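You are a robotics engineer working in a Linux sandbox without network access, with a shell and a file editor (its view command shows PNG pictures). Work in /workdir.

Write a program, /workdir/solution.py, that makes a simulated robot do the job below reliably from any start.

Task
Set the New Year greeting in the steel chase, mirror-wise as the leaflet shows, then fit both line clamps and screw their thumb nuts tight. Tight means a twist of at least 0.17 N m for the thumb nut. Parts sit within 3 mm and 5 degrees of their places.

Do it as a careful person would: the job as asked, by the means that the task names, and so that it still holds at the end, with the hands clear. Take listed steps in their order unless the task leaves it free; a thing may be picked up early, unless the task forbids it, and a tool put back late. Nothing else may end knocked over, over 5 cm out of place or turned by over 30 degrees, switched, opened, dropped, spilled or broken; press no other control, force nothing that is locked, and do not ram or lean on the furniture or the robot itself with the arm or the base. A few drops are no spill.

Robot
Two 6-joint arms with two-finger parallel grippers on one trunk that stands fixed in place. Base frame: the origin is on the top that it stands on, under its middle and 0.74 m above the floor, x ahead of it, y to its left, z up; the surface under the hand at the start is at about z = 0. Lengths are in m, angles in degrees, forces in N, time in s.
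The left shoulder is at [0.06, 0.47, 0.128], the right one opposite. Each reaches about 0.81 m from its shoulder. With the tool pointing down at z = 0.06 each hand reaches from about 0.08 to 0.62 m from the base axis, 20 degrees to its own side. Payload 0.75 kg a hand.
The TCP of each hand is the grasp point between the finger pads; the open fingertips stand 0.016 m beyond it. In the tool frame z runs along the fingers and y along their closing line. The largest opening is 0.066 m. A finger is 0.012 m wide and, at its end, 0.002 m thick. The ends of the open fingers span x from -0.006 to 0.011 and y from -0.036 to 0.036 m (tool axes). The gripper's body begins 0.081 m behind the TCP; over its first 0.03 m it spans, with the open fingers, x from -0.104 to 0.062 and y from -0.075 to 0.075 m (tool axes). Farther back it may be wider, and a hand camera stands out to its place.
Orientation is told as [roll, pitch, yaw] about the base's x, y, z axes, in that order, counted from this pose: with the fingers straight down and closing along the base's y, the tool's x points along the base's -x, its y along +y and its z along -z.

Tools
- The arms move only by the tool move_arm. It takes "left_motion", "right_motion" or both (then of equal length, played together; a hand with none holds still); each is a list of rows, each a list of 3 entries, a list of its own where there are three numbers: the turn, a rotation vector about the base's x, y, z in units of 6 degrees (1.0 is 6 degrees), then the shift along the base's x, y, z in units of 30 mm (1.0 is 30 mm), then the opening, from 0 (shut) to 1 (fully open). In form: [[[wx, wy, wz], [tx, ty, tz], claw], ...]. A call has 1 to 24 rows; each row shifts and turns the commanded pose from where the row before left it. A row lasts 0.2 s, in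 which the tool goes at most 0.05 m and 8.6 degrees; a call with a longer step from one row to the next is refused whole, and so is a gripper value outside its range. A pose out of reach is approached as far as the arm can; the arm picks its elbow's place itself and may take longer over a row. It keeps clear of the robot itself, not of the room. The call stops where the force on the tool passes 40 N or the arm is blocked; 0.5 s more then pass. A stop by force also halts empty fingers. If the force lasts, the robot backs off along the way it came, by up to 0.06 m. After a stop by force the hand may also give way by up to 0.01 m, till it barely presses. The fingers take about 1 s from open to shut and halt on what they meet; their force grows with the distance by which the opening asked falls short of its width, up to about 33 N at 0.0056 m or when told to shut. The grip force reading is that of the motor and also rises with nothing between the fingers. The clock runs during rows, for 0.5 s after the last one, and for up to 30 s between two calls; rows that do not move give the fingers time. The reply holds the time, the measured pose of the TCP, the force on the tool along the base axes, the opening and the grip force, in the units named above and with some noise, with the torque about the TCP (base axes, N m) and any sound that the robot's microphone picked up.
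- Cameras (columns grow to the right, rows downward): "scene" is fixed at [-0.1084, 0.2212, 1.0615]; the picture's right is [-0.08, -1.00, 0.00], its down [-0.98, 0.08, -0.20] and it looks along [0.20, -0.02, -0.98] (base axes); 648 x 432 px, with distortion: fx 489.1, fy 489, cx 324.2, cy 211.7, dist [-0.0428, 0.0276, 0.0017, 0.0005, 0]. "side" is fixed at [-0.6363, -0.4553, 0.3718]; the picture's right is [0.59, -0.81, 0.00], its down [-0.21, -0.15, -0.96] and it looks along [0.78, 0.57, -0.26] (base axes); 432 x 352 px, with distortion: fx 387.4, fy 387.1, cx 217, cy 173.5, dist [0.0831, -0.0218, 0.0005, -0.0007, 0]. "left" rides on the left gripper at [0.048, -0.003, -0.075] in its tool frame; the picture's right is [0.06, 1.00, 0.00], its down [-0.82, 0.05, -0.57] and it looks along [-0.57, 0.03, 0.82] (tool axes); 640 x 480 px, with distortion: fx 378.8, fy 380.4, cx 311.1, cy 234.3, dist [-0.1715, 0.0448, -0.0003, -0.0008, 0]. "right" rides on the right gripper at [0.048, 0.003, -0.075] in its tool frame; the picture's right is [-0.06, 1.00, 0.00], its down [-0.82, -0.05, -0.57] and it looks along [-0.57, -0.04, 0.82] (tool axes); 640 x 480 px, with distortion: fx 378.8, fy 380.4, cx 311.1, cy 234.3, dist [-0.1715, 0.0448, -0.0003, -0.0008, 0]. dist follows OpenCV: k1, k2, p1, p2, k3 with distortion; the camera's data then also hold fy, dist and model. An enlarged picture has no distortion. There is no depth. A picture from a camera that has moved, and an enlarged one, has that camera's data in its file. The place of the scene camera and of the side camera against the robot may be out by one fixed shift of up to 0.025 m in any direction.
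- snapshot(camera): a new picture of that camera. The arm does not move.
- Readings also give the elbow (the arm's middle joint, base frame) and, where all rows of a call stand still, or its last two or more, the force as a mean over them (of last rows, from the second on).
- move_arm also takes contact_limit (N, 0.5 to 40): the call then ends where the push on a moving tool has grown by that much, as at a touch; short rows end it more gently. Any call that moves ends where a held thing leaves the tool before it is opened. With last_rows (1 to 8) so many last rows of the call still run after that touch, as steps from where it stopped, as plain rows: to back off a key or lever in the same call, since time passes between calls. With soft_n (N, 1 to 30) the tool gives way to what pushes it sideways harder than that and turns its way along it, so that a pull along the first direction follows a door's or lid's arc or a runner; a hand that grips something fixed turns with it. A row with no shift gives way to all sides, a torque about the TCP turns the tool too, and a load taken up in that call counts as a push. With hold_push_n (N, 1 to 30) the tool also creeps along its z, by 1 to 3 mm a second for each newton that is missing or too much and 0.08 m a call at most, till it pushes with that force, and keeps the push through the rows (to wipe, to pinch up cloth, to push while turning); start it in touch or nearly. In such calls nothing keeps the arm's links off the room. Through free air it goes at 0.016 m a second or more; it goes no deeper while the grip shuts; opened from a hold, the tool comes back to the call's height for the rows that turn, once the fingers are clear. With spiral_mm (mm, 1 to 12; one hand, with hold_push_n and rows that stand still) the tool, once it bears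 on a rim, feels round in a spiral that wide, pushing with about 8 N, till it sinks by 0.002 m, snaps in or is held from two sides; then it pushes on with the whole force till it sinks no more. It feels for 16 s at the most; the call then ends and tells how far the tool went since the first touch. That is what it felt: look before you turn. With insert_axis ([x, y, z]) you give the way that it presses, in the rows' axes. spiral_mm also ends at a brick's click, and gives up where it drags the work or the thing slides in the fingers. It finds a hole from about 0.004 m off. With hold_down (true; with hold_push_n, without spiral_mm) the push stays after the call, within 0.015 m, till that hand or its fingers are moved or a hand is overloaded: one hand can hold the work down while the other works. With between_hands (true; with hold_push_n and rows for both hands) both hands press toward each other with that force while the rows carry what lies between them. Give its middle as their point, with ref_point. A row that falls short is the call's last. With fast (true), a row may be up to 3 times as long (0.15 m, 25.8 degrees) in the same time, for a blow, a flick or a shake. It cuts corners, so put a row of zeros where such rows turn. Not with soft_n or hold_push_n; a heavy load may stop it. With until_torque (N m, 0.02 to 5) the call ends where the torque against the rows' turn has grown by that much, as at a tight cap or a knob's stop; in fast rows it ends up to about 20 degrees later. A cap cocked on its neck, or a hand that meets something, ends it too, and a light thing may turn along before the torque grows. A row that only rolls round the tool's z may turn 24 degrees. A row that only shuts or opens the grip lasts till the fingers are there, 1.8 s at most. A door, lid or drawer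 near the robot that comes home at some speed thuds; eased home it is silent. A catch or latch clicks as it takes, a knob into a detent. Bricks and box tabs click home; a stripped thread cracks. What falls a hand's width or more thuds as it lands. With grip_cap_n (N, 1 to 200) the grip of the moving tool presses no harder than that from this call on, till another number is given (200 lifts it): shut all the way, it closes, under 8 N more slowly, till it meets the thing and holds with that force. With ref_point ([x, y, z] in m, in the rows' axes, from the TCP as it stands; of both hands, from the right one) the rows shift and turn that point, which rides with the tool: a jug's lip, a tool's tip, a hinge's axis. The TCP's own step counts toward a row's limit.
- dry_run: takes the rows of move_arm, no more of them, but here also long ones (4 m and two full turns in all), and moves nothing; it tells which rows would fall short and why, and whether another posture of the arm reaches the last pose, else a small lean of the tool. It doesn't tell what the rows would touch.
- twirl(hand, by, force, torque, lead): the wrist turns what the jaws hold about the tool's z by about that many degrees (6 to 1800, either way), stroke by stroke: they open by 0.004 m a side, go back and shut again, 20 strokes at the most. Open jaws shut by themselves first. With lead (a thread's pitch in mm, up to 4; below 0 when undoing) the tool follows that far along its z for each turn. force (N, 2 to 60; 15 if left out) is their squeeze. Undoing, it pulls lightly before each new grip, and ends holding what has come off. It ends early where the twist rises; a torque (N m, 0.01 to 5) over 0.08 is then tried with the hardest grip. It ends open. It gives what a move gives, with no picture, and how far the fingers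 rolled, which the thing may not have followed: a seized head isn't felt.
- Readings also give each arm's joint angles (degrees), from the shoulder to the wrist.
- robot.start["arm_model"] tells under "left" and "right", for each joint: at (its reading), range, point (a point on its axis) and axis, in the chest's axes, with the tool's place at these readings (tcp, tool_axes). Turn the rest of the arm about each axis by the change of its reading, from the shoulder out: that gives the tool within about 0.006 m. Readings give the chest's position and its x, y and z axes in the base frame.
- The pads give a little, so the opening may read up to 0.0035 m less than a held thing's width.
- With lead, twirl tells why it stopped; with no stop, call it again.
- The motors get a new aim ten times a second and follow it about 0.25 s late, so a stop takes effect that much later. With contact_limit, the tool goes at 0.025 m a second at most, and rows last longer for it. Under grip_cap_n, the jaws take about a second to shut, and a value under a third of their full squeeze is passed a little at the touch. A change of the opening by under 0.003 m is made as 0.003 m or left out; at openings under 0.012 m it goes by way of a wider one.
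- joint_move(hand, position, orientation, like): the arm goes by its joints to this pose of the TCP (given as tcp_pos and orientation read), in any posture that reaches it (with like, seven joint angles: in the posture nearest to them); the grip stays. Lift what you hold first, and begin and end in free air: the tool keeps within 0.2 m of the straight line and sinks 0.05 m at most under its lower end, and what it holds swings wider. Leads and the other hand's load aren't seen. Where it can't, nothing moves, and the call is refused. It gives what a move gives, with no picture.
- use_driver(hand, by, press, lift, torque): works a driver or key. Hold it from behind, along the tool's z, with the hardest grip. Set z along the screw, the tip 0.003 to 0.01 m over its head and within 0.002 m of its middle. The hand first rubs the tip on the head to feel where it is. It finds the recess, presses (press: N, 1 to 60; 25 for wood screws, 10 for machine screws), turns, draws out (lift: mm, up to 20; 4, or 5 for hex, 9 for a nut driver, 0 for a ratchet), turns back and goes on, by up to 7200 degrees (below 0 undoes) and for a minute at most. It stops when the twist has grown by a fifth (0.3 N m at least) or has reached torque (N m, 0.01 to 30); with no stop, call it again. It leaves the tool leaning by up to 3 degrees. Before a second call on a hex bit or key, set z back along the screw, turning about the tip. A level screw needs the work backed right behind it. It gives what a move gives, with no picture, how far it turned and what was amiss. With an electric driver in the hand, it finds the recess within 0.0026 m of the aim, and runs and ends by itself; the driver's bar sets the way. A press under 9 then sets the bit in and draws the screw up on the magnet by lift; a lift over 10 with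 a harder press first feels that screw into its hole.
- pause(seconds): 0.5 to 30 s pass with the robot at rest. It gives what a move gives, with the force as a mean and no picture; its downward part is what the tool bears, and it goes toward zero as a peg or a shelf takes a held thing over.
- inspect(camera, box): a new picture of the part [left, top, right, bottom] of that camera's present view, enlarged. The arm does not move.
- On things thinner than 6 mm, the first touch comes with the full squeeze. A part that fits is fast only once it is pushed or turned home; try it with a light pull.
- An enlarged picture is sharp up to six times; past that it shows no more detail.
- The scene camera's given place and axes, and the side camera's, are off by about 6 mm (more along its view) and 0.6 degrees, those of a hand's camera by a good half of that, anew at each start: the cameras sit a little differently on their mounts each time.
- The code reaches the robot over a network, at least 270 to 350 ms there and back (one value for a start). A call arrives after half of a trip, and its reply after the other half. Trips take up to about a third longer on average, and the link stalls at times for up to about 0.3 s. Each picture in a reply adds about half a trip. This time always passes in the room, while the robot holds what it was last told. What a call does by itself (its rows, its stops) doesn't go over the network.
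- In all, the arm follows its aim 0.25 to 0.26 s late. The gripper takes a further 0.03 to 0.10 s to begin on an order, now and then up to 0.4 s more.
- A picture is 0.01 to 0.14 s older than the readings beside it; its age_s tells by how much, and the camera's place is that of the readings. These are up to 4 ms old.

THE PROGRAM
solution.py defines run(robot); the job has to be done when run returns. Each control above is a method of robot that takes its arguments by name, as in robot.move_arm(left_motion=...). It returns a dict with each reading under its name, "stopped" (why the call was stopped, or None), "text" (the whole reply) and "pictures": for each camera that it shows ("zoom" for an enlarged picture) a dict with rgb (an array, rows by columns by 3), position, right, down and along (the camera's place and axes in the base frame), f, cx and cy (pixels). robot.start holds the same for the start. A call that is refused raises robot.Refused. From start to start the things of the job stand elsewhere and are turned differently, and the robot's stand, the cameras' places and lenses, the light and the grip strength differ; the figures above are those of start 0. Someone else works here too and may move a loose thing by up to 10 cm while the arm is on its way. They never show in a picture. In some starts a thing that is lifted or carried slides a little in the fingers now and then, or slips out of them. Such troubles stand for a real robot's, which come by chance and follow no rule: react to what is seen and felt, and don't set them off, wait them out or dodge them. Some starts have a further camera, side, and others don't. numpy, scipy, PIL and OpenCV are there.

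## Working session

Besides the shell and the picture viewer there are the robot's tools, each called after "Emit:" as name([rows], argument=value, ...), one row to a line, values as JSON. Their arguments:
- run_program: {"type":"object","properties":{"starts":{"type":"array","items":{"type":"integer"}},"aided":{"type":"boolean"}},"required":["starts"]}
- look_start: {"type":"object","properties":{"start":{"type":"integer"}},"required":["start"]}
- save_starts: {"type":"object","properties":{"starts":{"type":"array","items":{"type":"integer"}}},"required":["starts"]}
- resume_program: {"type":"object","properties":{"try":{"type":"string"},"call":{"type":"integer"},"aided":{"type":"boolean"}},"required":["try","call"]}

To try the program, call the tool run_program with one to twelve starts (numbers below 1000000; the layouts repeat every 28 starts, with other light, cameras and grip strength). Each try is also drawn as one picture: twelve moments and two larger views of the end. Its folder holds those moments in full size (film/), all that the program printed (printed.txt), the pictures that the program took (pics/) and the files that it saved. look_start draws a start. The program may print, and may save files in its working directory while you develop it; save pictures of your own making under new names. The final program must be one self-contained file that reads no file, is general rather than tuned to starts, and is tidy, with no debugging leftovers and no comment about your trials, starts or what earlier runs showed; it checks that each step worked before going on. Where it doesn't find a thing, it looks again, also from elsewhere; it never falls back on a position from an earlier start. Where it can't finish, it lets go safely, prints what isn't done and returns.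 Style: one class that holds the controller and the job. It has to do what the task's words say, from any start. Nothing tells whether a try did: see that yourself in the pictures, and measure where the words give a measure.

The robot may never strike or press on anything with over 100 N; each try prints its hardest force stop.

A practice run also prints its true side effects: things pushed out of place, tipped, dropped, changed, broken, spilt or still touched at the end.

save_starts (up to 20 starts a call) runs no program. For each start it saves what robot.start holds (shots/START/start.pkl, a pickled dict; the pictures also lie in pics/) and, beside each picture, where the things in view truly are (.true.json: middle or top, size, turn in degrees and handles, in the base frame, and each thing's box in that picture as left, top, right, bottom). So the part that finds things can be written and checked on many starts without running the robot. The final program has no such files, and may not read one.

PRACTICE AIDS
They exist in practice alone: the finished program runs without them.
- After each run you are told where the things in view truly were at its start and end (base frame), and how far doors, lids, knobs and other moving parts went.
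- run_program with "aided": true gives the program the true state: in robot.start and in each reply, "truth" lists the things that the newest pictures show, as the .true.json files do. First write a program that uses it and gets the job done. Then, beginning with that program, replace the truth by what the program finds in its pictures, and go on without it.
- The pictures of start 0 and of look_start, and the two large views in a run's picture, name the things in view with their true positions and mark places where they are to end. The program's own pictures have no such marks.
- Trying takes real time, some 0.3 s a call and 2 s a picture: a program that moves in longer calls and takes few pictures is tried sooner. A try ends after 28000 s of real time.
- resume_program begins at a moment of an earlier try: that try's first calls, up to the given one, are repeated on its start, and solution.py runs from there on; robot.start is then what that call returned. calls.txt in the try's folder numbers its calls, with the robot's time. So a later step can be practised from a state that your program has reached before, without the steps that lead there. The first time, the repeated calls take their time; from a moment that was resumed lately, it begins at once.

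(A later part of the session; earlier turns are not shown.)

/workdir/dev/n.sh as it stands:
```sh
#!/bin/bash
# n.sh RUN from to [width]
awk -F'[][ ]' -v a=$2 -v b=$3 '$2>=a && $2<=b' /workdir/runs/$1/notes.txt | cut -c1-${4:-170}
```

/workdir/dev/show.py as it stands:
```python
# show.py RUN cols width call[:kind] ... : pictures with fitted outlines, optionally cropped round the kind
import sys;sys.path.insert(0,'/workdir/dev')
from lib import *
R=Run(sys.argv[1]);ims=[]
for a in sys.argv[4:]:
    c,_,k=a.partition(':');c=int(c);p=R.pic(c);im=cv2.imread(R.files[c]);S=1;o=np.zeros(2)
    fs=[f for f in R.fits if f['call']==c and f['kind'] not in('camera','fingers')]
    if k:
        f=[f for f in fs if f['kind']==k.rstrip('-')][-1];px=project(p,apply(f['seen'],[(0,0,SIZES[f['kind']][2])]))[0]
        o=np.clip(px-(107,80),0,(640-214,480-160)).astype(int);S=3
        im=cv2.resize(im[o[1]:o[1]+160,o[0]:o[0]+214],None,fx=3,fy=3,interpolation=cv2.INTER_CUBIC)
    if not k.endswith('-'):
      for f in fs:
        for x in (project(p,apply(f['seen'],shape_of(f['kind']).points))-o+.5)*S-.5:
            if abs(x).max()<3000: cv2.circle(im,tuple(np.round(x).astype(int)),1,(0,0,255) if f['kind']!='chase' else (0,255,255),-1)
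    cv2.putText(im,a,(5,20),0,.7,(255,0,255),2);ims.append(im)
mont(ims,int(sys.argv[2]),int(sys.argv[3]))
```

Emit:
run_program(starts=[1034,1062,1090,1036,1037,1038,1039,1040,1041,1042,1043,1044], aided=true)

```text
start 1034: the program ran to its end; ended at 1300 s after 943 calls; force stops 0; side effects: none; picture: runs/041_start1034/film.png
truly, at the start (base frame, m): steel type chase middle [0.367, 0.065, 0.015], turned 95.0 degrees; blank spacer middle [0.312, 0.313, 0.017], turned 75.0 degrees; letter h type middle [0.389, -0.266, 0.019], turned 112.0 degrees; letter a type middle [0.463, -0.181, 0.019], turned 112.0 degrees; letter p type middle [0.36, 0.3, 0.019], turned 75.0 degrees; letter p type middle [0.528, -0.21, 0.019], turned 112.0 degrees; letter y type middle [0.397, -0.151, 0.019], turned 112.0 degrees; blank spacer middle [0.49, -0.114, 0.017], turned 112.0 degrees; line clamp middle [0.361, -0.196, 0.013], turned 112.0 degrees; star type middle [0.374, 0.35, 0.019], turned 75.0 degrees; figure two type middle [0.325, 0.363, 0.019], turned 75.0 degrees; figure nought type middle [0.435, 0.388, 0.019], turned 75.0 degrees; figure two type middle [0.509, -0.162, 0.019], turned 112.0 degrees; figure seven type middle [0.409, 0.287, 0.019], turned 75.0 degrees; star type middle [0.482, -0.229, 0.019], turned 112.0 degrees; line clamp middle [0.271, 0.352, 0.013], turned 75.0 degrees
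truly, at the end (base frame, m): steel type chase middle [0.365, 0.056, 0.015], turned 94.0 degrees; blank spacer middle [0.341, 0.1, 0.018], turned 94.0 degrees; letter h type middle [0.342, 0.087, 0.02], turned 94.0 degrees; letter a type middle [0.343, 0.07, 0.02], turned 94.0 degrees; letter p type middle [0.344, 0.054, 0.02], turned 94.0 degrees; letter p type middle [0.345, 0.039, 0.02], turned 94.0 degrees; letter y type middle [0.347, 0.024, 0.02], turned 94.0 degrees; blank spacer middle [0.348, 0.011, 0.018], turned 94.0 degrees; line clamp middle [0.35, -0.019, 0.014], turned -86.0 degrees; star type middle [0.389, 0.018, 0.02], turned 94.0 degrees; figure two type middle [0.386, 0.049, 0.02], turned 95.0 degrees; figure nought type middle [0.385, 0.063, 0.02], turned 95.0 degrees; figure two type middle [0.384, 0.077, 0.02], turned 95.0 degrees; figure seven type middle [0.388, 0.036, 0.02], turned 94.0 degrees; star type middle [0.383, 0.096, 0.02], turned 94.0 degrees; line clamp middle [0.38, 0.131, 0.014], turned 94.0 degrees
The greeting is set, both clamps are fitted and both nuts are tight.
worst [1.2 1.  0. ]
cpu 82 setbacks 7 ['347:the 2 has come out of the slot', '364:the 2 does not sit in its place', '390:the 2 does not sit in its place', '411:the 2 does not go in', '421:the 2 does not go in', '431:the 2 does not go in', '445:the 0 is not where it was']

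start 1062: the program ran to its end; ended at 977 s after 754 calls; force stops 0; side effects: none; picture: runs/041_start1062/film.png
truly, at the start (base frame, m): steel type chase middle [0.367, 0.065, 0.015], turned 95.0 degrees; blank spacer middle [0.312, 0.313, 0.017], turned 75.0 degrees; letter h type middle [0.389, -0.266, 0.019], turned 112.0 degrees; letter a type middle [0.463, -0.181, 0.019], turned 112.0 degrees; letter p type middle [0.36, 0.3, 0.019], turned 75.0 degrees; letter p type middle [0.528, -0.21, 0.019], turned 112.0 degrees; letter y type middle [0.397, -0.151, 0.019], turned 112.0 degrees; blank spacer middle [0.49, -0.114, 0.017], turned 112.0 degrees; line clamp middle [0.361, -0.196, 0.013], turned 112.0 degrees; star type middle [0.374, 0.35, 0.019], turned 75.0 degrees; figure two type middle [0.325, 0.363, 0.019], turned 75.0 degrees; figure nought type middle [0.435, 0.388, 0.019], turned 75.0 degrees; figure two type middle [0.509, -0.162, 0.019], turned 112.0 degrees; figure seven type middle [0.409, 0.287, 0.019], turned 75.0 degrees; star type middle [0.482, -0.229, 0.019], turned 112.0 degrees; line clamp middle [0.271, 0.352, 0.013], turned 75.0 degrees
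truly, at the end (base frame, m): steel type chase middle [0.367, 0.065, 0.015], turned 95.0 degrees; blank spacer middle [0.342, 0.109, 0.018], turned 95.0 degrees; letter h type middle [0.344, 0.096, 0.02], turned 95.0 degrees; letter a type middle [0.345, 0.079, 0.02], turned 95.0 degrees; letter p type middle [0.346, 0.063, 0.02], turned 95.0 degrees; letter p type middle [0.348, 0.048, 0.02], turned 95.0 degrees; letter y type middle [0.349, 0.033, 0.02], turned 95.0 degrees; blank spacer middle [0.35, 0.02, 0.018], turned 95.0 degrees; line clamp middle [0.353, -0.01, 0.014], turned -86.0 degrees; star type middle [0.392, 0.028, 0.02], turned 95.0 degrees; figure two type middle [0.389, 0.059, 0.02], turned 95.0 degrees; figure nought type middle [0.388, 0.073, 0.02], turned 95.0 degrees; figure two type middle [0.386, 0.087, 0.02], turned 95.0 degrees; figure seven type middle [0.39, 0.046, 0.02], turned 95.0 degrees; star type middle [0.385, 0.105, 0.02], turned 95.0 degrees; line clamp middle [0.382, 0.14, 0.014], turned 95.0 degrees
The greeting is set, both clamps are fitted and both nuts are tight.
worst [1.2 1.  0. ]
cpu 63 setbacks 0 []

start 1090: the program ran to its end; ended at 1048 s after 777 calls; force stops 0; side effects: none; picture: runs/041_start1090/film.png
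truly, at the start (base frame, m): steel type chase middle [0.367, 0.065, 0.015], turned 95.0 degrees; blank spacer middle [0.312, 0.313, 0.017], turned 75.0 degrees; letter h type middle [0.389, -0.266, 0.019], turned 112.0 degrees; letter a type middle [0.463, -0.181, 0.019], turned 112.0 degrees; letter p type middle [0.36, 0.3, 0.019], turned 75.0 degrees; letter p type middle [0.528, -0.21, 0.019], turned 112.0 degrees; letter y type middle [0.397, -0.151, 0.019], turned 112.0 degrees; blank spacer middle [0.49, -0.114, 0.017], turned 112.0 degrees; line clamp middle [0.361, -0.196, 0.013], turned 112.0 degrees; star type middle [0.374, 0.35, 0.019], turned 75.0 degrees; figure two type middle [0.325, 0.363, 0.019], turned 75.0 degrees; figure nought type middle [0.435, 0.388, 0.019], turned 75.0 degrees; figure two type middle [0.509, -0.162, 0.019], turned 112.0 degrees; figure seven type middle [0.409, 0.287, 0.019], turned 75.0 degrees; star type middle [0.482, -0.229, 0.019], turned 112.0 degrees; line clamp middle [0.271, 0.352, 0.013], turned 75.0 degrees
truly, at the end (base frame, m): steel type chase middle [0.367, 0.064, 0.015], turned 95.0 degrees; blank spacer middle [0.342, 0.108, 0.018], turned 95.0 degrees; letter h type middle [0.343, 0.095, 0.02], turned 95.0 degrees; letter a type middle [0.345, 0.078, 0.02], turned 95.0 degrees; letter p type middle [0.346, 0.062, 0.02], turned 95.0 degrees; letter p type middle [0.347, 0.047, 0.02], turned 95.0 degrees; letter y type middle [0.349, 0.032, 0.02], turned 95.0 degrees; blank spacer middle [0.35, 0.019, 0.018], turned 95.0 degrees; line clamp middle [0.352, -0.01, 0.014], turned -85.0 degrees; star type middle [0.391, 0.027, 0.02], turned 95.0 degrees; figure two type middle [0.388, 0.058, 0.02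], turned 95.0 degrees; figure nought type middle [0.387, 0.072, 0.02], turned 95.0 degrees; figure two type middle [0.386, 0.086, 0.02], turned 95.0 degrees; figure seven type middle [0.39, 0.045, 0.02], turned 95.0 degrees; star type middle [0.384, 0.104, 0.02], turned 95.0 degrees; line clamp middle [0.381, 0.139, 0.014], turned 95.0 degrees
The greeting is set, both clamps are fitted and both nuts are tight.
worst [1.3 0.  0. ]
cpu 70 setbacks 2 ['359:the 2 has come out of the slot', '613:the nut is not where it was']

start 1036: the program ran to its end; ended at 1295 s after 917 calls; force stops 0; side effects: none; picture: runs/041_start1036/film.png
truly, at the start (base frame, m): steel type chase middle [0.193, 0.018, 0.015], turned -101.0 degrees; blank spacer middle [0.129, -0.194, 0.017], turned -100.0 degrees; letter h type middle [0.18, 0.332, 0.019], turned -84.0 degrees; letter a type middle [0.086, 0.27, 0.019], turned -84.0 degrees; letter p type middle [0.08, -0.186, 0.019], turned -100.0 degrees; letter p type middle [0.031, 0.317, 0.019], turned -84.0 degrees; letter y type middle [0.141, 0.223, 0.019], turned -84.0 degrees; blank spacer middle [0.041, 0.213, 0.017], turned -84.0 degrees; line clamp middle [0.188, 0.258, 0.013], turned -84.0 degrees; star type middle [0.071, -0.237, 0.019], turned -100.0 degrees; figure two type middle [0.12, -0.246, 0.019], turned -100.0 degrees; figure nought type middle [0.013, -0.28, 0.019], turned -100.0 degrees; figure two type middle [0.036, 0.265, 0.019], turned -84.0 degrees; figure seven type middle [0.031, -0.177, 0.019], turned -100.0 degrees; star type middle [0.08, 0.322, 0.019], turned -84.0 degrees; line clamp middle [0.174, -0.23, 0.013], turned -100.0 degrees
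truly, at the end (base frame, m): steel type chase middle [0.193, 0.018, 0.015], turned -101.0 degrees; blank spacer middle [0.204, -0.031, 0.018], turned -101.0 degrees; letter h type middle [0.207, -0.018, 0.02], turned -101.0 degrees; letter a type middle [0.21, -0.001, 0.02], turned -101.0 degrees; letter p type middle [0.213, 0.015, 0.02], turned -101.0 degrees; letter p type middle [0.216, 0.029, 0.02], turned -101.0 degrees; letter y type middle [0.219, 0.044, 0.02], turned -101.0 degrees; blank spacer middle [0.222, 0.058, 0.018], turned -101.0 degrees; line clamp middle [0.228, 0.087, 0.014], turned 79.0 degrees; star type middle [0.164, -0.015, 0.02], turned -101.0 degrees; figure two type middle [0.168, 0.004, 0.02], turned -101.0 degrees; figure nought type middle [0.171, 0.017, 0.02], turned -101.0 degrees; figure two type middle [0.174, 0.031, 0.02], turned -101.0 degrees; figure seven type middle [0.176, 0.044, 0.02], turned -101.0 degrees; star type middle [0.18, 0.061, 0.02], turned -101.0 degrees; line clamp middle [0.158, -0.049, 0.014], turned -101.0 degrees
The greeting is set, both clamps are fitted and both nuts are tight.
worst [1.8 0.  0. ]
cpu 151 setbacks 3 ['76:the left arm does not get there', '79:the left arm does not get there', '214:the right arm does not get there']

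start 1037: the program ran to its end; ended at 1005 s after 770 calls; force stops 0; side effects: none; picture: runs/041_start1037/film.png
truly, at the start (base frame, m): steel type chase middle [0.221, -0.006, 0.015], turned -119.0 degrees; blank spacer middle [0.211, -0.186, 0.017], turned -86.0 degrees; letter h type middle [0.177, 0.324, 0.019], turned -66.0 degrees; letter a type middle [0.107, 0.235, 0.019], turned -66.0 degrees; letter p type middle [0.161, -0.19, 0.019], turned -86.0 degrees; letter p type middle [0.04, 0.262, 0.019], turned -66.0 degrees; letter y type middle [0.174, 0.208, 0.019], turned -66.0 degrees; blank spacer middle [0.083, 0.167, 0.017], turned -66.0 degrees; line clamp middle [0.207, 0.256, 0.013], turned -66.0 degrees; star type middle [0.165, -0.242, 0.019], turned -86.0 degrees; figure two type middle [0.215, -0.238, 0.019], turned -86.0 degrees; figure nought type middle [0.119, -0.297, 0.019], turned -86.0 degrees; figure two type middle [0.061, 0.215, 0.019], turned -66.0 degrees; figure seven type middle [0.111, -0.193, 0.019], turned -86.0 degrees; star type middle [0.085, 0.283, 0.019], turned -66.0 degrees; line clamp middle [0.263, -0.21, 0.013], turned -86.0 degrees
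truly, at the end (base frame, m): steel type chase middle [0.221, -0.006, 0.015], turned -119.0 degrees; blank spacer middle [0.217, -0.056, 0.018], turned -119.0 degrees; letter h type middle [0.223, -0.044, 0.02], turned -119.0 degrees; letter a type middle [0.232, -0.029, 0.02], turned -119.0 degrees; letter p type middle [0.239, -0.015, 0.02], turned -119.0 degrees; letter p type middle [0.247, -0.002, 0.02], turned -119.0 degrees; letter y type middle [0.254, 0.012, 0.02], turned -119.0 degrees; blank spacer middle [0.261, 0.024, 0.018], turned -119.0 degrees; line clamp middle [0.275, 0.049, 0.014], turned 61.0 degrees; star type middle [0.184, -0.029, 0.02], turned -119.0 degrees; figure two type middle [0.207, 0.012, 0.02], turned -118.0 degrees; figure nought type middle [0.2, 0.0, 0.02], turned -119.0 degrees; figure two type middle [0.193, -0.013, 0.02], turned -119.0 degrees; figure seven type middle [0.213, 0.023, 0.02], turned -118.0 degrees; star type middle [0.222, 0.039, 0.02], turned -119.0 degrees; line clamp middle [0.167, -0.06, 0.014], turned -119.0 degrees
The greeting is set, both clamps are fitted and both nuts are tight.
worst [1.4 1.  0. ]
cpu 72 setbacks 1 ['227:the space is not where it was']

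start 1038: the program ran to its end; ended at 1050 s after 783 calls; force stops 0; side effects: none; picture: runs/041_start1038/film.png
truly, at the start (base frame, m): steel type chase middle [0.212, -0.006, 0.015], turned -107.0 degrees; blank spacer middle [0.217, -0.206, 0.017], turned -97.0 degrees; letter h type middle [0.165, 0.337, 0.019], turned -60.0 degrees; letter a type middle [0.104, 0.242, 0.019], turned -60.0 degrees; letter p type middle [0.167, -0.2, 0.019], turned -97.0 degrees; letter p type middle [0.035, 0.262, 0.019], turned -60.0 degrees; letter y type middle [0.174, 0.222, 0.019], turned -60.0 degrees; blank spacer middle [0.087, 0.172, 0.017], turned -60.0 degrees; line clamp middle [0.202, 0.273, 0.013], turned -60.0 degrees; star type middle [0.16, -0.251, 0.019], turned -97.0 degrees; figure two type middle [0.21, -0.258, 0.019], turned -97.0 degrees; figure nought type middle [0.104, -0.296, 0.019], turned -97.0 degrees; figure two type middle [0.061, 0.217, 0.019], turned -60.0 degrees; figure seven type middle [0.118, -0.193, 0.019], turned -97.0 degrees; star type middle [0.078, 0.287, 0.019], turned -60.0 degrees; line clamp middle [0.263, -0.24, 0.013], turned -97.0 degrees
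truly, at the end (base frame, m): steel type chase middle [0.212, -0.006, 0.015], turned -107.0 degrees; blank spacer middle [0.218, -0.056, 0.018], turned -107.0 degrees; letter h type middle [0.222, -0.043, 0.02], turned -107.0 degrees; letter a type middle [0.227, -0.027, 0.02], turned -107.0 degrees; letter p type middle [0.237, 0.002, 0.02], turned -107.0 degrees; letter p type middle [0.232, -0.011, 0.02], turned -107.0 degrees; letter y type middle [0.241, 0.017, 0.02], turned -108.0 degrees; blank spacer middle [0.245, 0.03, 0.018], turned -107.0 degrees; line clamp middle [0.253, 0.059, 0.014], turned 73.0 degrees; star type middle [0.18, -0.036, 0.02], turned -107.0 degrees; figure two type middle [0.194, 0.008, 0.02], turned -107.0 degrees; figure nought type middle [0.19, -0.005, 0.02], turned -107.0 degrees; figure two type middle [0.186, -0.018, 0.02], turned -107.0 degrees; figure seven type middle [0.198, 0.021, 0.02], turned -107.0 degrees; star type middle [0.203, 0.038, 0.02], turned -107.0 degrees; line clamp middle [0.17, -0.07, 0.014], turned -107.0 degrees
The greeting is set, both clamps are fitted and both nuts are tight.
worst [1.1 1.  0. ]
cpu 67 setbacks 1 []

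start 1039: the program ran to its end; ended at 1080 s after 759 calls; force stops 0; side effects: none; picture: runs/041_start1039/film.png
truly, at the start (base frame, m): steel type chase middle [0.147, 0.036, 0.015], turned -85.0 degrees; blank spacer middle [0.1, -0.17, 0.017], turned -67.0 degrees; letter h type middle [0.268, 0.331, 0.019], turned -90.0 degrees; letter a type middle [0.168, 0.278, 0.019], turned -90.0 degrees; letter p type middle [0.054, -0.189, 0.019], turned -67.0 degrees; letter p type middle [0.118, 0.33, 0.019], turned -90.0 degrees; letter y type middle [0.219, 0.226, 0.019], turned -90.0 degrees; blank spacer middle [0.119, 0.226, 0.017], turned -90.0 degrees; line clamp middle [0.269, 0.256, 0.013], turned -90.0 degrees; star type middle [0.074, -0.237, 0.019], turned -67.0 degrees; figure two type middle [0.121, -0.218, 0.019], turned -67.0 degrees; figure nought type middle [0.048, -0.304, 0.019], turned -67.0 degrees; figure two type middle [0.118, 0.278, 0.019], turned -90.0 degrees; figure seven type middle [0.008, -0.208, 0.019], turned -67.0 degrees; star type middle [0.168, 0.33, 0.019], turned -90.0 degrees; line clamp middle [0.157, -0.176, 0.013], turned -67.0 degrees
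truly, at the end (base frame, m): steel type chase middle [0.147, 0.037, 0.015], turned -85.0 degrees; blank spacer middle [0.164, 0.083, 0.018], turned -86.0 degrees; letter h type middle [0.171, 0.006, 0.02], turned -85.0 degrees; letter a type middle [0.169, 0.023, 0.02], turned -85.0 degrees; letter p type middle [0.168, 0.039, 0.02], turned -85.0 degrees; letter p type middle [0.167, 0.054, 0.02], turned -85.0 degrees; letter y type middle [0.165, 0.069, 0.02], turned -85.0 degrees; blank spacer middle [0.172, -0.007, 0.018], turned -85.0 degrees; line clamp middle [0.162, 0.111, 0.014], turned 95.0 degrees; star type middle [0.129, -0.002, 0.02], turned -85.0 degrees; figure two type middle [0.128, 0.016, 0.02], turned -85.0 degrees; figure nought type middle [0.127, 0.03, 0.02], turned -85.0 degrees; figure two type middle [0.125, 0.044, 0.02], turned -85.0 degrees; figure seven type middle [0.124, 0.057, 0.02], turned -85.0 degrees; star type middle [0.123, 0.075, 0.02], turned -85.0 degrees; line clamp middle [0.132, -0.038, 0.014], turned -85.0 degrees
The greeting is set, both clamps are fitted and both nuts are tight.
worst [1.3 1.  0. ]
cpu 70 setbacks 1 ['291:the 2 is not where it was']

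start 1040: the program ran to its end; ended at 2164 s after 1310 calls; force stops 1, the hardest at 44 N; side effects: none; picture: runs/041_start1040/film.png
truly, at the start (base frame, m): steel type chase middle [0.237, 0.043, 0.015], turned -56.0 degrees; blank spacer middle [0.253, -0.158, 0.017], turned -65.0 degrees; letter h type middle [0.297, 0.351, 0.019], turned -78.0 degrees; letter a type middle [0.21, 0.279, 0.019], turned -78.0 degrees; letter p type middle [0.208, -0.179, 0.019], turned -65.0 degrees; letter p type middle [0.151, 0.319, 0.019], turned -78.0 degrees; letter y type middle [0.27, 0.239, 0.019], turned -78.0 degrees; blank spacer middle [0.173, 0.217, 0.017], turned -78.0 degrees; line clamp middle [0.313, 0.278, 0.013], turned -78.0 degrees; star type middle [0.23, -0.226, 0.019], turned -65.0 degrees; figure two type middle [0.275, -0.205, 0.019], turned -65.0 degrees; figure nought type middle [0.207, -0.294, 0.019], turned -65.0 degrees; figure two type middle [0.162, 0.268, 0.019], turned -78.0 degrees; figure seven type middle [0.163, -0.2, 0.019], turned -65.0 degrees; star type middle [0.199, 0.33, 0.019], turned -78.0 degrees; line clamp middle [0.31, -0.161, 0.013], turned -65.0 degrees
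truly, at the end (base frame, m): steel type chase middle [0.237, 0.043, 0.015], turned -56.0 degrees; blank spacer middle [0.23, 0.091, 0.018], turned -57.0 degrees; letter h type middle [0.273, 0.027, 0.02], turned -56.0 degrees; letter a type middle [0.263, 0.041, 0.02], turned -56.0 degrees; letter p type middle [0.246, 0.067, 0.02], turned -56.0 degrees; letter p type middle [0.254, 0.055, 0.02], turned -56.0 degrees; letter y type middle [0.238, 0.08, 0.02], turned -57.0 degrees; blank spacer middle [0.28, 0.016, 0.018], turned -56.0 degrees; line clamp middle [0.313, 0.278, 0.013], turned -78.0 degrees; star type middle [0.23, -0.226, 0.019], turned -65.0 degrees; figure two type middle [0.275, -0.205, 0.019], turned -65.0 degrees; figure nought type middle [0.207, -0.294, 0.019], turned -65.0 degrees; figure two type middle [0.157, 0.133, 0.009], turned -30.0 degrees; figure seven type middle [0.208, 0.049, 0.02], turned -57.0 degrees; star type middle [0.198, 0.064, 0.02], turned -56.0 degrees; line clamp middle [0.31, -0.161, 0.013], turned -65.0 degrees
Stopped (not to be found: 2). Not done: 2 of the line 2027, 0 of the line 2027, 2 of the line 2027, star of the line 2027, clamp of the line HAPPY, clamp of the line 2027, nut of the line HAPPY, nut of the line 2027
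worst [320.6 158.   90. ]
cpu 621 setbacks 5 ['316:stopped in row 3 (left hand): the force on the too', '803:not to be found: 2', '1305:not to be found: 2', '1305:not to be found: 2']

start 1041: the program ran to its end; ended at 1001 s after 756 calls; force stops 0; side effects: none; picture: runs/041_start1041/film.png
truly, at the start (base frame, m): steel type chase middle [0.283, 0.031, 0.015], turned -95.0 degrees; blank spacer middle [0.197, -0.192, 0.017], turned -104.0 degrees; letter h type middle [0.309, 0.386, 0.019], turned -59.0 degrees; letter a type middle [0.25, 0.29, 0.019], turned -59.0 degrees; letter p type middle [0.149, -0.18, 0.019], turned -104.0 degrees; letter p type middle [0.181, 0.309, 0.019], turned -59.0 degrees; letter y type middle [0.32, 0.271, 0.019], turned -59.0 degrees; blank spacer middle [0.234, 0.22, 0.017], turned -59.0 degrees; line clamp middle [0.348, 0.322, 0.013], turned -59.0 degrees; star type middle [0.136, -0.23, 0.019], turned -104.0 degrees; figure two type middle [0.184, -0.243, 0.019], turned -104.0 degrees; figure nought type middle [0.074, -0.268, 0.019], turned -104.0 degrees; figure two type middle [0.207, 0.264, 0.019], turned -59.0 degrees; figure seven type middle [0.1, -0.167, 0.019], turned -104.0 degrees; star type middle [0.223, 0.334, 0.019], turned -59.0 degrees; line clamp middle [0.239, -0.232, 0.013], turned -104.0 degrees
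truly, at the end (base frame, m): steel type chase middle [0.282, 0.031, 0.015], turned -95.0 degrees; blank spacer middle [0.299, -0.017, 0.018], turned -95.0 degrees; letter h type middle [0.301, -0.003, 0.02], turned -96.0 degrees; letter a type middle [0.302, 0.014, 0.02], turned -96.0 degrees; letter p type middle [0.305, 0.044, 0.02], turned -96.0 degrees; letter p type middle [0.303, 0.03, 0.02], turned -96.0 degrees; letter y type middle [0.306, 0.06, 0.02], turned -95.0 degrees; blank spacer middle [0.307, 0.074, 0.018], turned -95.0 degrees; line clamp middle [0.31, 0.103, 0.014], turned 85.0 degrees; star type middle [0.258, -0.006, 0.02], turned -95.0 degrees; figure two type middle [0.26, 0.013, 0.02], turned -95.0 degrees; figure nought type middle [0.261, 0.026, 0.02], turned -95.0 degrees; figure two type middle [0.262, 0.041, 0.02], turned -96.0 degrees; figure seven type middle [0.263, 0.055, 0.02], turned -95.0 degrees; star type middle [0.265, 0.072, 0.02], turned -95.0 degrees; line clamp middle [0.255, -0.041, 0.014], turned -95.0 degrees
The greeting is set, both clamps are fitted and both nuts are tight.
worst [1.2 1.  0. ]
cpu 64 setbacks 1 ['221:the space is not where it was']

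start 1042: the program ran to its end; ended at 1009 s after 770 calls; force stops 0; side effects: none; picture: runs/041_start1042/film.png
truly, at the start (base frame, m): steel type chase middle [0.189, 0.041, 0.015], turned -99.0 degrees; blank spacer middle [0.072, -0.143, 0.017], turned -92.0 degrees; letter h type middle [0.215, 0.316, 0.019], turned -89.0 degrees; letter a type middle [0.116, 0.263, 0.019], turned -89.0 degrees; letter p type middle [0.022, -0.142, 0.019], turned -92.0 degrees; letter p type middle [0.065, 0.314, 0.019], turned -89.0 degrees; letter y type middle [0.167, 0.212, 0.019], turned -89.0 degrees; blank spacer middle [0.067, 0.21, 0.017], turned -89.0 degrees; line clamp middle [0.217, 0.242, 0.013], turned -89.0 degrees; star type middle [0.02, -0.194, 0.019], turned -92.0 degrees; figure two type middle [0.07, -0.195, 0.019], turned -92.0 degrees; figure nought type middle [-0.031, -0.244, 0.019], turned -92.0 degrees; figure two type middle [0.066, 0.262, 0.019], turned -89.0 degrees; figure seven type middle [-0.028, -0.14, 0.019], turned -92.0 degrees; star type middle [0.115, 0.315, 0.019], turned -89.0 degrees; line clamp middle [0.121, -0.172, 0.013], turned -92.0 degrees
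truly, at the end (base frame, m): steel type chase middle [0.189, 0.041, 0.015], turned -99.0 degrees; blank spacer middle [0.216, 0.082, 0.018], turned -99.0 degrees; letter h type middle [0.205, 0.006, 0.02], turned -99.0 degrees; letter a type middle [0.207, 0.023, 0.02], turned -99.0 degrees; letter p type middle [0.209, 0.039, 0.02], turned -98.0 degrees; letter p type middle [0.212, 0.054, 0.02], turned -97.0 degrees; letter y type middle [0.214, 0.069, 0.02], turned -99.0 degrees; blank spacer middle [0.203, -0.007, 0.018], turned -99.0 degrees; line clamp middle [0.22, 0.11, 0.014], turned 81.0 degrees; star type middle [0.162, 0.007, 0.02], turned -98.0 degrees; figure two type middle [0.165, 0.025, 0.02], turned -99.0 degrees; figure nought type middle [0.167, 0.039, 0.02], turned -99.0 degrees; figure two type middle [0.169, 0.053, 0.02], turned -99.0 degrees; figure seven type middle [0.171, 0.066, 0.02], turned -99.0 degrees; star type middle [0.174, 0.084, 0.02], turned -99.0 degrees; line clamp middle [0.157, -0.028, 0.014], turned -99.0 degrees
The greeting is set, both clamps are fitted and both nuts are tight.
worst [1.4 2.  0. ]
cpu 67 setbacks 2 ['122:the A is not where it was', '333:the right arm fell short']

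start 1043: the program ran to its end; ended at 1062 s after 766 calls; force stops 0; side effects: none; picture: runs/041_start1043/film.png
truly, at the start (base frame, m): steel type chase middle [0.185, 0.007, 0.015], turned -86.0 degrees; blank spacer middle [0.092, -0.155, 0.017], turned -88.0 degrees; letter h type middle [0.235, 0.335, 0.019], turned -73.0 degrees; letter a type middle [0.154, 0.256, 0.019], turned -73.0 degrees; letter p type middle [0.042, -0.156, 0.019], turned -88.0 degrees; letter p type middle [0.091, 0.292, 0.019], turned -73.0 degrees; letter y type middle [0.217, 0.221, 0.019], turned -73.0 degrees; blank spacer middle [0.121, 0.192, 0.017], turned -73.0 degrees; line clamp middle [0.256, 0.263, 0.013], turned -73.0 degrees; star type middle [0.043, -0.208, 0.019], turned -88.0 degrees; figure two type middle [0.093, -0.207, 0.019], turned -88.0 degrees; figure nought type middle [-0.005, -0.261, 0.019], turned -88.0 degrees; figure two type middle [0.106, 0.242, 0.019], turned -73.0 degrees; figure seven type middle [-0.008, -0.158, 0.019], turned -88.0 degrees; star type middle [0.139, 0.306, 0.019], turned -73.0 degrees; line clamp middle [0.142, -0.181, 0.013], turned -88.0 degrees
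truly, at the end (base frame, m): steel type chase middle [0.184, 0.006, 0.015], turned -86.0 degrees; blank spacer middle [0.209, -0.038, 0.018], turned -86.0 degrees; letter h type middle [0.208, -0.025, 0.02], turned -86.0 degrees; letter a type middle [0.206, -0.007, 0.02], turned -86.0 degrees; letter p type middle [0.205, 0.009, 0.02], turned -86.0 degrees; letter p type middle [0.204, 0.023, 0.02], turned -86.0 degrees; letter y type middle [0.203, 0.038, 0.02], turned -86.0 degrees; blank spacer middle [0.202, 0.052, 0.018], turned -86.0 degrees; line clamp middle [0.2, 0.082, 0.014], turned 94.0 degrees; star type middle [0.166, -0.033, 0.02], turned -86.0 degrees; figure two type middle [0.163, 0.013, 0.02], turned -86.0 degrees; figure nought type middle [0.164, 0.0, 0.02], turned -86.0 degrees; figure two type middle [0.165, -0.014, 0.02], turned -86.0 degrees; figure seven type middle [0.162, 0.027, 0.02], turned -86.0 degrees; star type middle [0.161, 0.045, 0.02], turned -86.0 degrees; line clamp middle [0.168, -0.068, 0.014], turned -86.0 degrees
The greeting is set, both clamps are fitted and both nuts are tight.
worst [1.7 0.  0. ]
cpu 65 setbacks 2 ['164:the P does not go in', '253:the star is not where it was']

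start 1044: the program ran to its end; ended at 1038 s after 769 calls; force stops 0; side effects: none; picture: runs/041_start1044/film.png
truly, at the start (base frame, m): steel type chase middle [0.243, 0.047, 0.015], turned -106.0 degrees; blank spacer middle [0.308, -0.145, 0.017], turned -83.0 degrees; letter h type middle [0.35, 0.375, 0.019], turned -81.0 degrees; letter a type middle [0.26, 0.307, 0.019], turned -81.0 degrees; letter p type middle [0.258, -0.151, 0.019], turned -83.0 degrees; letter p type middle [0.202, 0.351, 0.019], turned -81.0 degrees; letter y type middle [0.317, 0.264, 0.019], turned -81.0 degrees; blank spacer middle [0.219, 0.248, 0.017], turned -81.0 degrees; line clamp middle [0.362, 0.301, 0.013], turned -81.0 degrees; star type middle [0.265, -0.203, 0.019], turned -83.0 degrees; figure two type middle [0.314, -0.197, 0.019], turned -83.0 degrees; figure nought type middle [0.222, -0.261, 0.019], turned -83.0 degrees; figure two type middle [0.21, 0.299, 0.019], turned -81.0 degrees; figure seven type middle [0.209, -0.158, 0.019], turned -83.0 degrees; star type middle [0.251, 0.359, 0.019], turned -81.0 degrees; line clamp middle [0.361, -0.166, 0.013], turned -83.0 degrees
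truly, at the end (base frame, m): steel type chase middle [0.243, 0.047, 0.015], turned -106.0 degrees; blank spacer middle [0.276, 0.084, 0.018], turned -106.0 degrees; letter h type middle [0.254, 0.01, 0.02], turned -106.0 degrees; letter a type middle [0.259, 0.026, 0.02], turned -106.0 degrees; letter p type middle [0.267, 0.056, 0.02], turned -106.0 degrees; letter p type middle [0.263, 0.042, 0.02], turned -106.0 degrees; letter y type middle [0.272, 0.071, 0.02], turned -106.0 degrees; blank spacer middle [0.25, -0.003, 0.018], turned -106.0 degrees; line clamp middle [0.283, 0.111, 0.014], turned 74.0 degrees; star type middle [0.213, 0.017, 0.02], turned -106.0 degrees; figure two type middle [0.218, 0.034, 0.02], turned -106.0 degrees; figure nought type middle [0.221, 0.047, 0.02], turned -106.0 degrees; figure two type middle [0.225, 0.061, 0.02], turned -106.0 degrees; figure seven type middle [0.229, 0.073, 0.02], turned -106.0 degrees; star type middle [0.233, 0.091, 0.02], turned -106.0 degrees; line clamp middle [0.202, -0.019, 0.014], turned -106.0 degrees
The greeting is set, both clamps are fitted and both nuts are tight.
worst [1.5 0.  0. ]
cpu 71 setbacks 0 []
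```

```bash
cd /workdir; dev/n.sh 041_start1040 270 420 190 | head -70
```

```text
[271 370s]    track 7  OK sh 0.90 vis 1.00 like 0.94 surp 0.7 [-0.5 -0.  -1.1  0.  -0.   0.1]
[272 371s]   arrive [0.4 0.1 0.2] calls 1
[273 371s]    track 7  OK sh 0.89 vis 1.00 like 0.95 surp 0.7 [ 0.1 -0.2  0.   0.  -0.   0.1]
[274 373s]   picked [-0.2  0.  -0.6] op 16.8 N 32.0
[278 378s]    track 7 held OK sh 0.87 vis 0.66 like 0.89 surp 0.6 [ 0.1  0.  -0.7 -0.1 -0.1 -0.1]
[278 378s]    track chase  OK sh 1.00 vis 0.25 like 1.00 surp 0.5 [-0.1  0.1 -0.3  0.  -0.   0. ]
[280 380s]    track 7 held OK sh 0.90 vis 0.66 like 0.87 surp 0.1 [-0.  0.  0.  0.  0. -0.]
[280 380s]    track chase  OK sh 1.00 vis 0.24 like 1.00 surp 0.5 [ 0.   0.1 -0.2  0.  -0.  -0. ]
[281 382s]   above [-15.1 -21.2  20.   -0.1  -0.1   0. ] err [ 1.  -0.1  0. ] F [-2.1  3.7  3.2] op 16.8
[282 384s]   sunk/1 [-16.5 -20.7  11.2  -0.   -0.1  -0. ] err [-0.4  0.3  0.7] F [-3.   3.3  4.1] op 16.8
[285 387s]   release [-21.9 -20.7   8.2  -0.   -0.1  -0. ] err [2.3 0.3 0.2] F [ 14.2 -14.6  -0. ] op 16.8
[288 390s]    track chase  OK sh 0.99 vis 0.33 like 1.00 surp 0.6 [-0.2  0.  -0.3 -0.  -0.  -0. ]
[288 390s]    track 7  OK sh 0.96 vis 1.00 like 0.99 surp 0.2 [ 0.2 -0.   0.4 -0.  -0.  -0.2]
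[288 390s]   PLACED 7 [-0.5 -0.   0.  -0.  -0.  -0.2] chase [241.5  42.7 -56.5]
[288 390s] STEP 9 2
[292 398s]  plan left 2 cost 0.2 head -0 tilt 0 [164.1 263.3]
[295 402s]    spot [163.2 267.9] 16 2:0.81@164,267,7/-78
[295 402s]    track 2  OK sh 0.98 vis 1.00 like 0.96 surp 0.4 [ 0.4  0.  -0.9 -0.   0.   0. ]
[297 404s]    track 2  OK sh 0.97 vis 1.00 like 0.94 surp 0.9 [ 0.1  0.1 -0.7 -0.   0.   0.1]
[298 406s]   arrive [-0.1  0.3  0.5] calls 1
[299 406s]    track 2  OK sh 0.89 vis 1.00 like 0.95 surp 0.5 [-0.2  0.1  0.1 -0.   0.  -0. ]
[300 408s]   picked [-0.2  0.  -1. ] op 17.0 N 31.9
[302 412s] STOP stopped in row 7 (left hand): the held thing left the tool; the commanded pose is now the 
[302 412s] SETBACK the 2 slipped out
[302 412s] STEP 9 2
[306 416s]    spot [185.3 161.1] 90 6:0.82@224,227,7/-79 Y:0.72@240,78,8/-57 space:0.48@233,90,8/123 space:0.31@205,131,8/31
[310 423s]    spot [159.6 140. ] 30 
[310 423s]  LUMP 2 [159.6 140. ] [160.5 131.9   0.   60. ] [23.1 14.6] true 2 [157. 133.   9.] tilt 90
[311 423s]  plan left lump cost 12.7 head -90 tilt 0 [163.5 130.2] -> [175.3 217.1   7. ] J [ 0. 51. 43.] [ 0. 48. -0.]
[316 433s] STOP stopped in row 3 (left hand): the force on the tool passed its limit at 44 N (the readings
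[316 433s] TEXT ['stops so far: 1, the hardest at 44 N']
[316 433s] SETBACK stopped in row 3 (left hand): the force on the tool passed its limit at 44 N (the readings are from after the stop); the commanded pose is now the measured one
[316 433s]   arrive [ -1.6  -2.3 -12.2] calls 1
[317 435s] TEXT ['stops so far: 1, the hardest at 44 N']
[317 435s] STEP 9 2
[319 437s] TEXT ['stops so far: 1, the hardest at 44 N']
[320 439s] TEXT ['stops so far: 1, the hardest at 44 N']
[321 439s]    spot [161.6 132.9] 90 P:0.77@249,65,8/-57 Y:0.73@241,78,8/-57 star:0.68@201,63,8/-57 7:0.68@211,48,8/-58 space:0.43@233,90,8/123
[323 445s] TEXT ['stops so far: 1, the hardest at 44 N']
[324 447s] TEXT ['stops so far: 1, the hardest at 44 N']
[325 447s]    spot [158.7 138. ] 30 
[325 447s]  LUMP 2 [158.7 138. ] [160.8 132.    0.   60. ] [23.1 14.6] true 2 [157. 133.   9.] tilt 90
[325 447s]  NO PLAN
[327 450s] TEXT ['stops so far: 1, the hardest at 44 N']
[328 454s] TEXT ['stops so far: 1, the hardest at 44 N']
[329 455s] TEXT ['stops so far: 1, the hardest at 44 N']
[330 455s]    spot [118. 120.] 90 
[332 460s] TEXT ['stops so far: 1, the hardest at 44 N']
[333 461s] TEXT ['stops so far: 1, the hardest at 44 N']
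[334 461s]    spot [217.1 154.3] 90 6:0.84@224,227,7/-79 P:0.81@249,65,8/-55 Y:0.74@241,79,8/-58 space:0.48@233,91,8/123
[336 466s] TEXT ['stops so far: 1, the hardest at 44 N']
[337 467s] TEXT ['stops so far: 1, the hardest at 44 N']
[338 467s]    spot [275. 215.] 90 6:0.81@224,228,7/-78
[340 472s] TEXT ['stops so far: 1, the hardest at 44 N']
[341 473s] TEXT ['stops so far: 1, the hardest at 44 N']
[342 473s]    spot [211.4 245.7] 90 6:0.83@223,228,7/-76
[344 478s] TEXT ['stops so far: 1, the hardest at 44 N']
[345 479s] TEXT ['stops so far: 1, the hardest at 44 N']
[346 479s]    spot [129.4 256.5] 90 
[348 486s] TEXT ['stops so far: 1, the hardest at 44 N']
[349 487s] TEXT ['stops so far: 1, the hardest at 44 N']
[350 487s]    spot [150.1 155.4] 30 
[352 490s] TEXT ['stops so far: 1, the hardest at 44 N']
[353 491s] TEXT ['stops so far: 1, the hardest at 44 N']
[354 492s] TEXT ['stops so far: 1, the hardest at 44 N']
[355 492s]    spot [160.2 132.8] 30 
[355 492s]  LUMP 2 [150.1 155.4] [160.8 132.    0.   60. ] [22.9 14.4] true 2 [157. 133.   9.] tilt 90
[355 492s]  NO PLAN
[357 496s] TEXT ['stops so far: 1, the hardest at 44 N']
[358 501s] TEXT ['stops so far: 1, the hardest at 44 N']
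```

```bash
cd /workdir; dev/n.sh 041_start1034 322 450 170 | grep -v "track chase\|spot" | head -90; echo; dev/n.sh 041_start1090 335 375 170 | grep -v "track chase\|spot"
```

```text
[323 433s]    track 0  OK sh 0.95 vis 1.00 like 0.94 surp 0.4 [-0.   0.2 -0.3 -0.   0.   0.2]
[323 433s]   PLACED 0 [-0.3  0.2 -0.  -0.  -0.   0.2] chase [363.2  64.4  95.3]
[323 433s] STEP 11 2
[327 440s]  plan right 2 cost 6.9 head -0 tilt -32 [ 507.4 -166.4]
[330 446s]    track 2  OK sh 0.98 vis 1.00 like 0.98 surp 0.6 [ 1.2 -0.  -1.   0.   0.   0.1]
[332 448s]    track 2  OK sh 0.96 vis 1.00 like 0.98 surp 1.0 [ 0.9  0.1 -0.4 -0.  -0.  -0.1]
[333 450s]   arrive [ 0.7 -1.   0.3] calls 1
[334 450s]    track 2  OK sh 0.97 vis 1.00 like 0.98 surp 0.6 [ 0.9  0.  -0.5 -0.  -0.   0. ]
[335 452s]   picked [-0.7  0.  -1.3] op 17.0 N 29.4
[339 458s]    track 2 held OK sh 0.57 vis 0.80 like 0.90 surp 0.6 [ 0.9 -0.1 -0.4  0.2  0.2 -0. ]
[341 460s]    track 2 held OK sh 0.96 vis 0.80 like 0.90 surp 0.6 [ 1.  -0.1 -0.4 -0.  -0.4  0. ]
[342 461s]   above [ 23.9 -19.6  16.9   0.5   0.2  -0. ] err [-1.   1.2 -3. ] F [-15.   13.7  -0.9] op 17.0
[343 463s]   sunk/1 [ 25.  -20.8  11.1   0.2  -0.1   0. ] err [-0.   0.1  0.6] F [ 3.5 -4.5  3.8] op 17.0
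[347 468s] SETBACK the 2 has come out of the slot
[348 469s] STEP 11 2
[351 471s]    track 2 held OK sh 0.55 vis 0.80 like 0.90 surp 0.3 [ 0.5 -0.  -0.3  0.   0.1 -0. ]
[353 473s]    track 2 held OK sh 0.61 vis 0.82 like 0.91 surp 0.5 [ 0.8  0.  -0.4  0.   0.1 -0. ]
[354 475s]   above [ 30.7 -21.3  30.5  -0.4  -1.5  -0.3] err [ 5.1 -0.1 10.3] F [10.5 -7.8 12.8] op 17.0
[356 485s] STOP stopped in row 2 (right hand): it sank and bears again, or is held from two sides; the com
[356 485s] TEXT ['the right tool went since the first touch: [0.003, 0.0006, -0.006]']
[356 485s]   sunk/2 [ 29.7 -21.1  10.   -0.2   0.1  -1.3] err [0. 0. 0.] F [-9.8  9.5 -2. ] op 17.0
[358 489s]   release [ 21.1 -17.1  11.7  -0.1  -1.1   0.1] err [7.6 4.  3.6] F [ 23.3 -14.   -2.6] op 17.0
[361 492s]    track 2  FAIL sh 0.26 vis 1.00 like 1.00 surp 0.5 [ 1.2  0.1 -0.4  0.   0.   0.1]
[363 494s]    track 2  FAIL sh 0.18 vis 1.00 like 1.00 surp 0.4 [-0.2  0.3  0.1 -0.   0.  -0.1]
[364 494s]    track 2  OK sh 0.98 vis 1.00 like 0.98 surp 0.0 [ 0.1 -0.  -0.1  0.   0.   0.1]
[364 494s] SETBACK the 2 does not sit in its place
[364 494s]   PLACED 2 [10.9  0.3 -0.1  0.  -0.  -0.6] chase [360.8  58.   95.2]
[364 494s] STEP 11 2
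[368 503s]  plan left 2 cost 2.2 head 180 tilt 0 [378.6  91.3]
[371 507s]    track 2  OK sh 0.92 vis 1.00 like 0.93 surp 0.2 [-0.3  0.  -0.6  0.  -0.  -0.1]
[373 510s]    track 2  OK sh 0.96 vis 1.00 like 0.97 surp 0.5 [-0.2 -0.  -0.1  0.  -0.  -0.2]
[374 512s]   arrive [ 0.3  0.4 -0.1] calls 1
[375 512s]    track 2  OK sh 0.92 vis 1.00 like 0.97 surp 0.4 [-0.   0.   0.1  0.  -0.  -0.1]
[376 514s]   picked [ 0.   0.  -1.2] op 17.0 N 28.8
[380 517s]    track 2 held OK sh 0.89 vis 0.77 like 0.89 surp 0.6 [ 0.3 -0.1 -0.3  0.1 -0.1 -0.2]
[382 519s]    track 2 held OK sh 0.89 vis 0.77 like 0.91 surp 0.3 [ 0.  -0.  -0.1  0.  -0.1 -0.1]
[383 521s]   above [ 24.1 -21.7  22.4  -0.2   0.1   0. ] err [-0.9 -0.6  2.4] F [-4.5 -3.5  2. ] op 17.0
[385 533s] STOP stopped in row 2 (left hand): it sank and bears again, or is held from two sides; the comm
[385 533s] TEXT ['the left tool went since the first touch: [-0.0013, 0.0053, -0.0138]']
[385 533s]   sunk/2 [ 28.4 -21.6   7.8  -0.    0.1  -0.1] err [0. 0. 0.] F [-0.6 -0.3  5.2] op 17.0
[387 536s]   release [ 25.6 -22.4   7.3   0.7  -1.9   0.1] err [11.7 -1.7 -0.7] F [31.2 15.2  8. ] op 17.0
[390 539s]    track 2  OK sh 0.94 vis 1.00 like 0.97 surp 1.7 [ 2.5 -0.2 -0.4  0.1  0.1  0.1]
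[390 539s] SETBACK the 2 does not sit in its place
[390 539s]   PLACED 2 [ 8.  -0.2 -0.1  0.1  0.1  0.1] chase [360.9  56.   94.8]
[391 541s] STEP 11 2
[392 541s]  plan left 2 cost 1.0 head 180 tilt 0 [379.7  86.4]
[395 543s]    track 2  OK sh 0.93 vis 1.00 like 0.96 surp 0.2 [-0.3 -0.  -0.6 -0.  -0.  -0.1]
[397 545s]    track 2  OK sh 0.95 vis 1.00 like 0.97 surp 1.4 [-0.3 -0.2  0.1  0.  -0.   0. ]
[398 547s]   arrive [-0.3  0.1  0. ] calls 1
[399 547s]    track 2  OK sh 0.91 vis 1.00 like 0.97 surp 0.6 [-0.1 -0.1  0.1  0.  -0.  -0. ]
[400 549s]   picked [ 0.3  0.  -0.7] op 17.0 N 28.5
[404 553s]    track 2 held OK sh 0.88 vis 0.76 like 0.91 surp 0.5 [ 0.1 -0.1 -0.3  0.1 -0.1 -0.1]
[406 555s]    track 2 held OK sh 0.90 vis 0.76 like 0.90 surp 0.3 [ 0.1 -0.  -0.   0.  -0.3 -0.1]
[407 557s]   above [ 24.8 -21.3  21.9  -0.   -0.1   0. ] err [-0.2 -0.3  1.9] F [-3.8 -2.9 11.7] op 17.0
[409 570s] TEXT ['the left tool went since the first touch: [-0.0084, -0.0015, -0.0001]']
[411 572s] SETBACK the 2 does not go in
[411 572s]   sunk/4 [ 18.4 -13.2  60.5  -0.8   1.1  -0.5] err [-3.5  1.  12.3] F [-3.8 -1.7  3.4] op 17.0
[411 572s] STEP 11 2
[414 575s]    track 2 held OK sh 0.80 vis 0.74 like 0.89 surp 0.4 [ 0.3  0.   0.6  0.   0.1 -0. ]
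[416 577s]    track 2 held OK sh 0.92 vis 0.74 like 0.90 surp 0.3 [ 0.3  0.   0.6  0.   0.  -0. ]
[417 579s]   above [ 24.  -19.8  21.6   0.2   0.2  -0.1] err [-0.9  1.1  1.6] F [-4.  -2.1  9.7] op 17.0
[419 591s] TEXT ['the left tool went since the first touch: [-0.0088, -0.0018, -0.0001]']
[421 594s] SETBACK the 2 does not go in
[421 594s]   sunk/4 [ 19.1 -14.9  59.2  -1.4   1.   -0.1] err [-1.5 -0.9 10.7] F [-3.1 -2.   4.1] op 17.0
[421 594s] STEP 11 2
[424 596s]    track 2 held OK sh 0.89 vis 0.76 like 0.89 surp 0.5 [ 0.1  0.   0.4 -0.   0.1 -0.1]
[426 598s]    track 2 held OK sh 0.89 vis 0.74 like 0.90 surp 0.3 [ 0.4  0.   0.5  0.  -0.  -0. ]
[427 600s]   above [ 25.5 -21.9  21.6  -0.1  -0.1  -0.1] err [ 0.5 -0.8  1.6] F [-2.5 -1.3  8.6] op 17.0
[429 613s] TEXT ['the left tool went since the first touch: [-0.0077, -0.0012, 0.0]']
[431 616s] SETBACK the 2 does not go in
[431 616s]   sunk/4 [ 20.1 -17.1  58.7  -0.4   1.4  -0.4] err [-1.6 -1.5 10.1] F [-4.1 -1.6  3.9] op 17.0
[431 616s] STEP 11 2
[436 622s]   release [226.3 -61.4   6.7   0.1   0.    0.2] err [-0.6  0.3  0.7] F [-0.1 -0.8  7.8] op 17.0
[438 625s]  REVIEW 0
[442 629s]    track 0  FAIL sh 0.21 vis 1.00 like 1.00 surp 1.1 [-0.5 -0.3  0.4  0.2 -0.1 -0.1]
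[444 631s]    track 0  FAIL sh 0.23 vis 1.00 like 1.00 surp 1.2 [ 0.2 -0.3  2.3  0.2  0.1 -0. ]
[445 631s] SETBACK the 0 is not where it was
[445 631s] STEP 10 0

[336 453s]    track 0  OK sh 0.94 vis 1.00 like 0.96 surp 0.3 [ 0.3  0.  -0.3  0.   0.   0.1]
[336 453s]   PLACED 0 [ 0.3  0.  -0.   0.   0.   0.1] chase [363.2  65.3  95.3]
[336 453s] STEP 11 2
[340 460s]  plan right 2 cost 6.9 head -0 tilt -32 [ 505.8 -165.3]
[343 466s]    track 2  OK sh 0.97 vis 1.00 like 0.98 surp 0.4 [ 0.7 -0.  -0.5 -0.  -0.   0.2]
[345 468s]    track 2  OK sh 0.97 vis 1.00 like 0.97 surp 0.7 [ 0.2  0.2 -0.1 -0.  -0.  -0.1]
[346 470s]   arrive [ 0.8 -0.2 -0.7] calls 1
[347 470s]    track 2  OK sh 0.98 vis 1.00 like 0.99 surp 0.8 [ 0.5 -0.1 -0.4  0.  -0.   0. ]
[348 472s]   picked [-1.4  0.  -0.5] op 17.0 N 33.0
[352 478s]    track 2 held OK sh 0.57 vis 0.82 like 0.94 surp 0.5 [ 0.5 -0.1 -0.   0.1  0.5 -0. ]
[354 480s]    track 2 held OK sh 0.83 vis 0.82 like 0.94 surp 0.2 [ 0.1 -0.  -0.  -0.   0.1 -0. ]
[355 482s]   above [ 24.5 -21.6  19.6  -0.    0.2   0. ] err [-0.5 -0.6 -0.4] F [ 4.2 -3.   4.1] op 17.0
[357 493s] STOP stopped in row 2 (right hand): it sank and bears again, or is held from two sides; the com
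[357 493s] TEXT ['the right tool went since the first touch: [-0.0016, 0.0074, -0.0069]']
[357 493s]   sunk/2 [ 35.8 -20.5   9.3   0.1  -1.5   0.1] err [0. 0. 0.] F [-3.1  3.7 -0.5] op 17.0
[359 496s] SETBACK the 2 has come out of the slot
[360 498s] STEP 11 2
[363 500s]    track 2 held OK sh 0.57 vis 0.82 like 0.94 surp 0.2 [ 0.4 -0.  -0.2  0.   0.  -0. ]
[365 502s]    track 2 held OK sh 0.98 vis 0.82 like 0.94 surp 0.7 [ 0.  -0.   0.1 -0.1 -0.4  0.1]
[366 504s]   above [ 24.7 -20.9  19.6   0.1   0.   -0.1] err [-0.4  0.  -0.4] F [-5.4  4.2  2.8] op 17.0
[368 516s] STOP stopped in row 2 (right hand): it sank and bears again, or is held from two sides; the com
[368 516s] TEXT ['the right tool went since the first touch: [-0.0001, -0.0048, -0.0067]']
[368 516s]   sunk/2 [ 24.2 -21.    9.8  -0.4  -1.   -0.3] err [0. 0. 0.] F [-3.8  2.5 -1.7] op 17.0
[372 520s]   release [ 20.3 -19.8  10.1  -0.2  -0.6  -0.2] err [5.  1.3 2.1] F [ 27.  -21.1  -3. ] op 17.0
[375 523s]    track 2  OK sh 0.98 vis 1.00 like 0.98 surp 1.0 [ 1.5 -0.2  0.   0.  -0.   0.1]
[375 523s]   PLACED 2 [ 1.6 -0.2  0.1  0.  -0.   0.1] chase [362.8  64.1  95.3]
[375 523s] STEP 12 star
```

```bash
cd /workdir; python dev/show.py 041_start1040 2 560 306 310 321 325; grep -h " plan " runs/0{29,33,34,37,39,41}_*/notes.txt | grep -v lump | awk '{print $11}' | sort -n | uniq -c | tr '\n' ' '
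```

```text
     23 -32      13 -24      49 -16     108 -8    1106 0       2 8       3 16 
```

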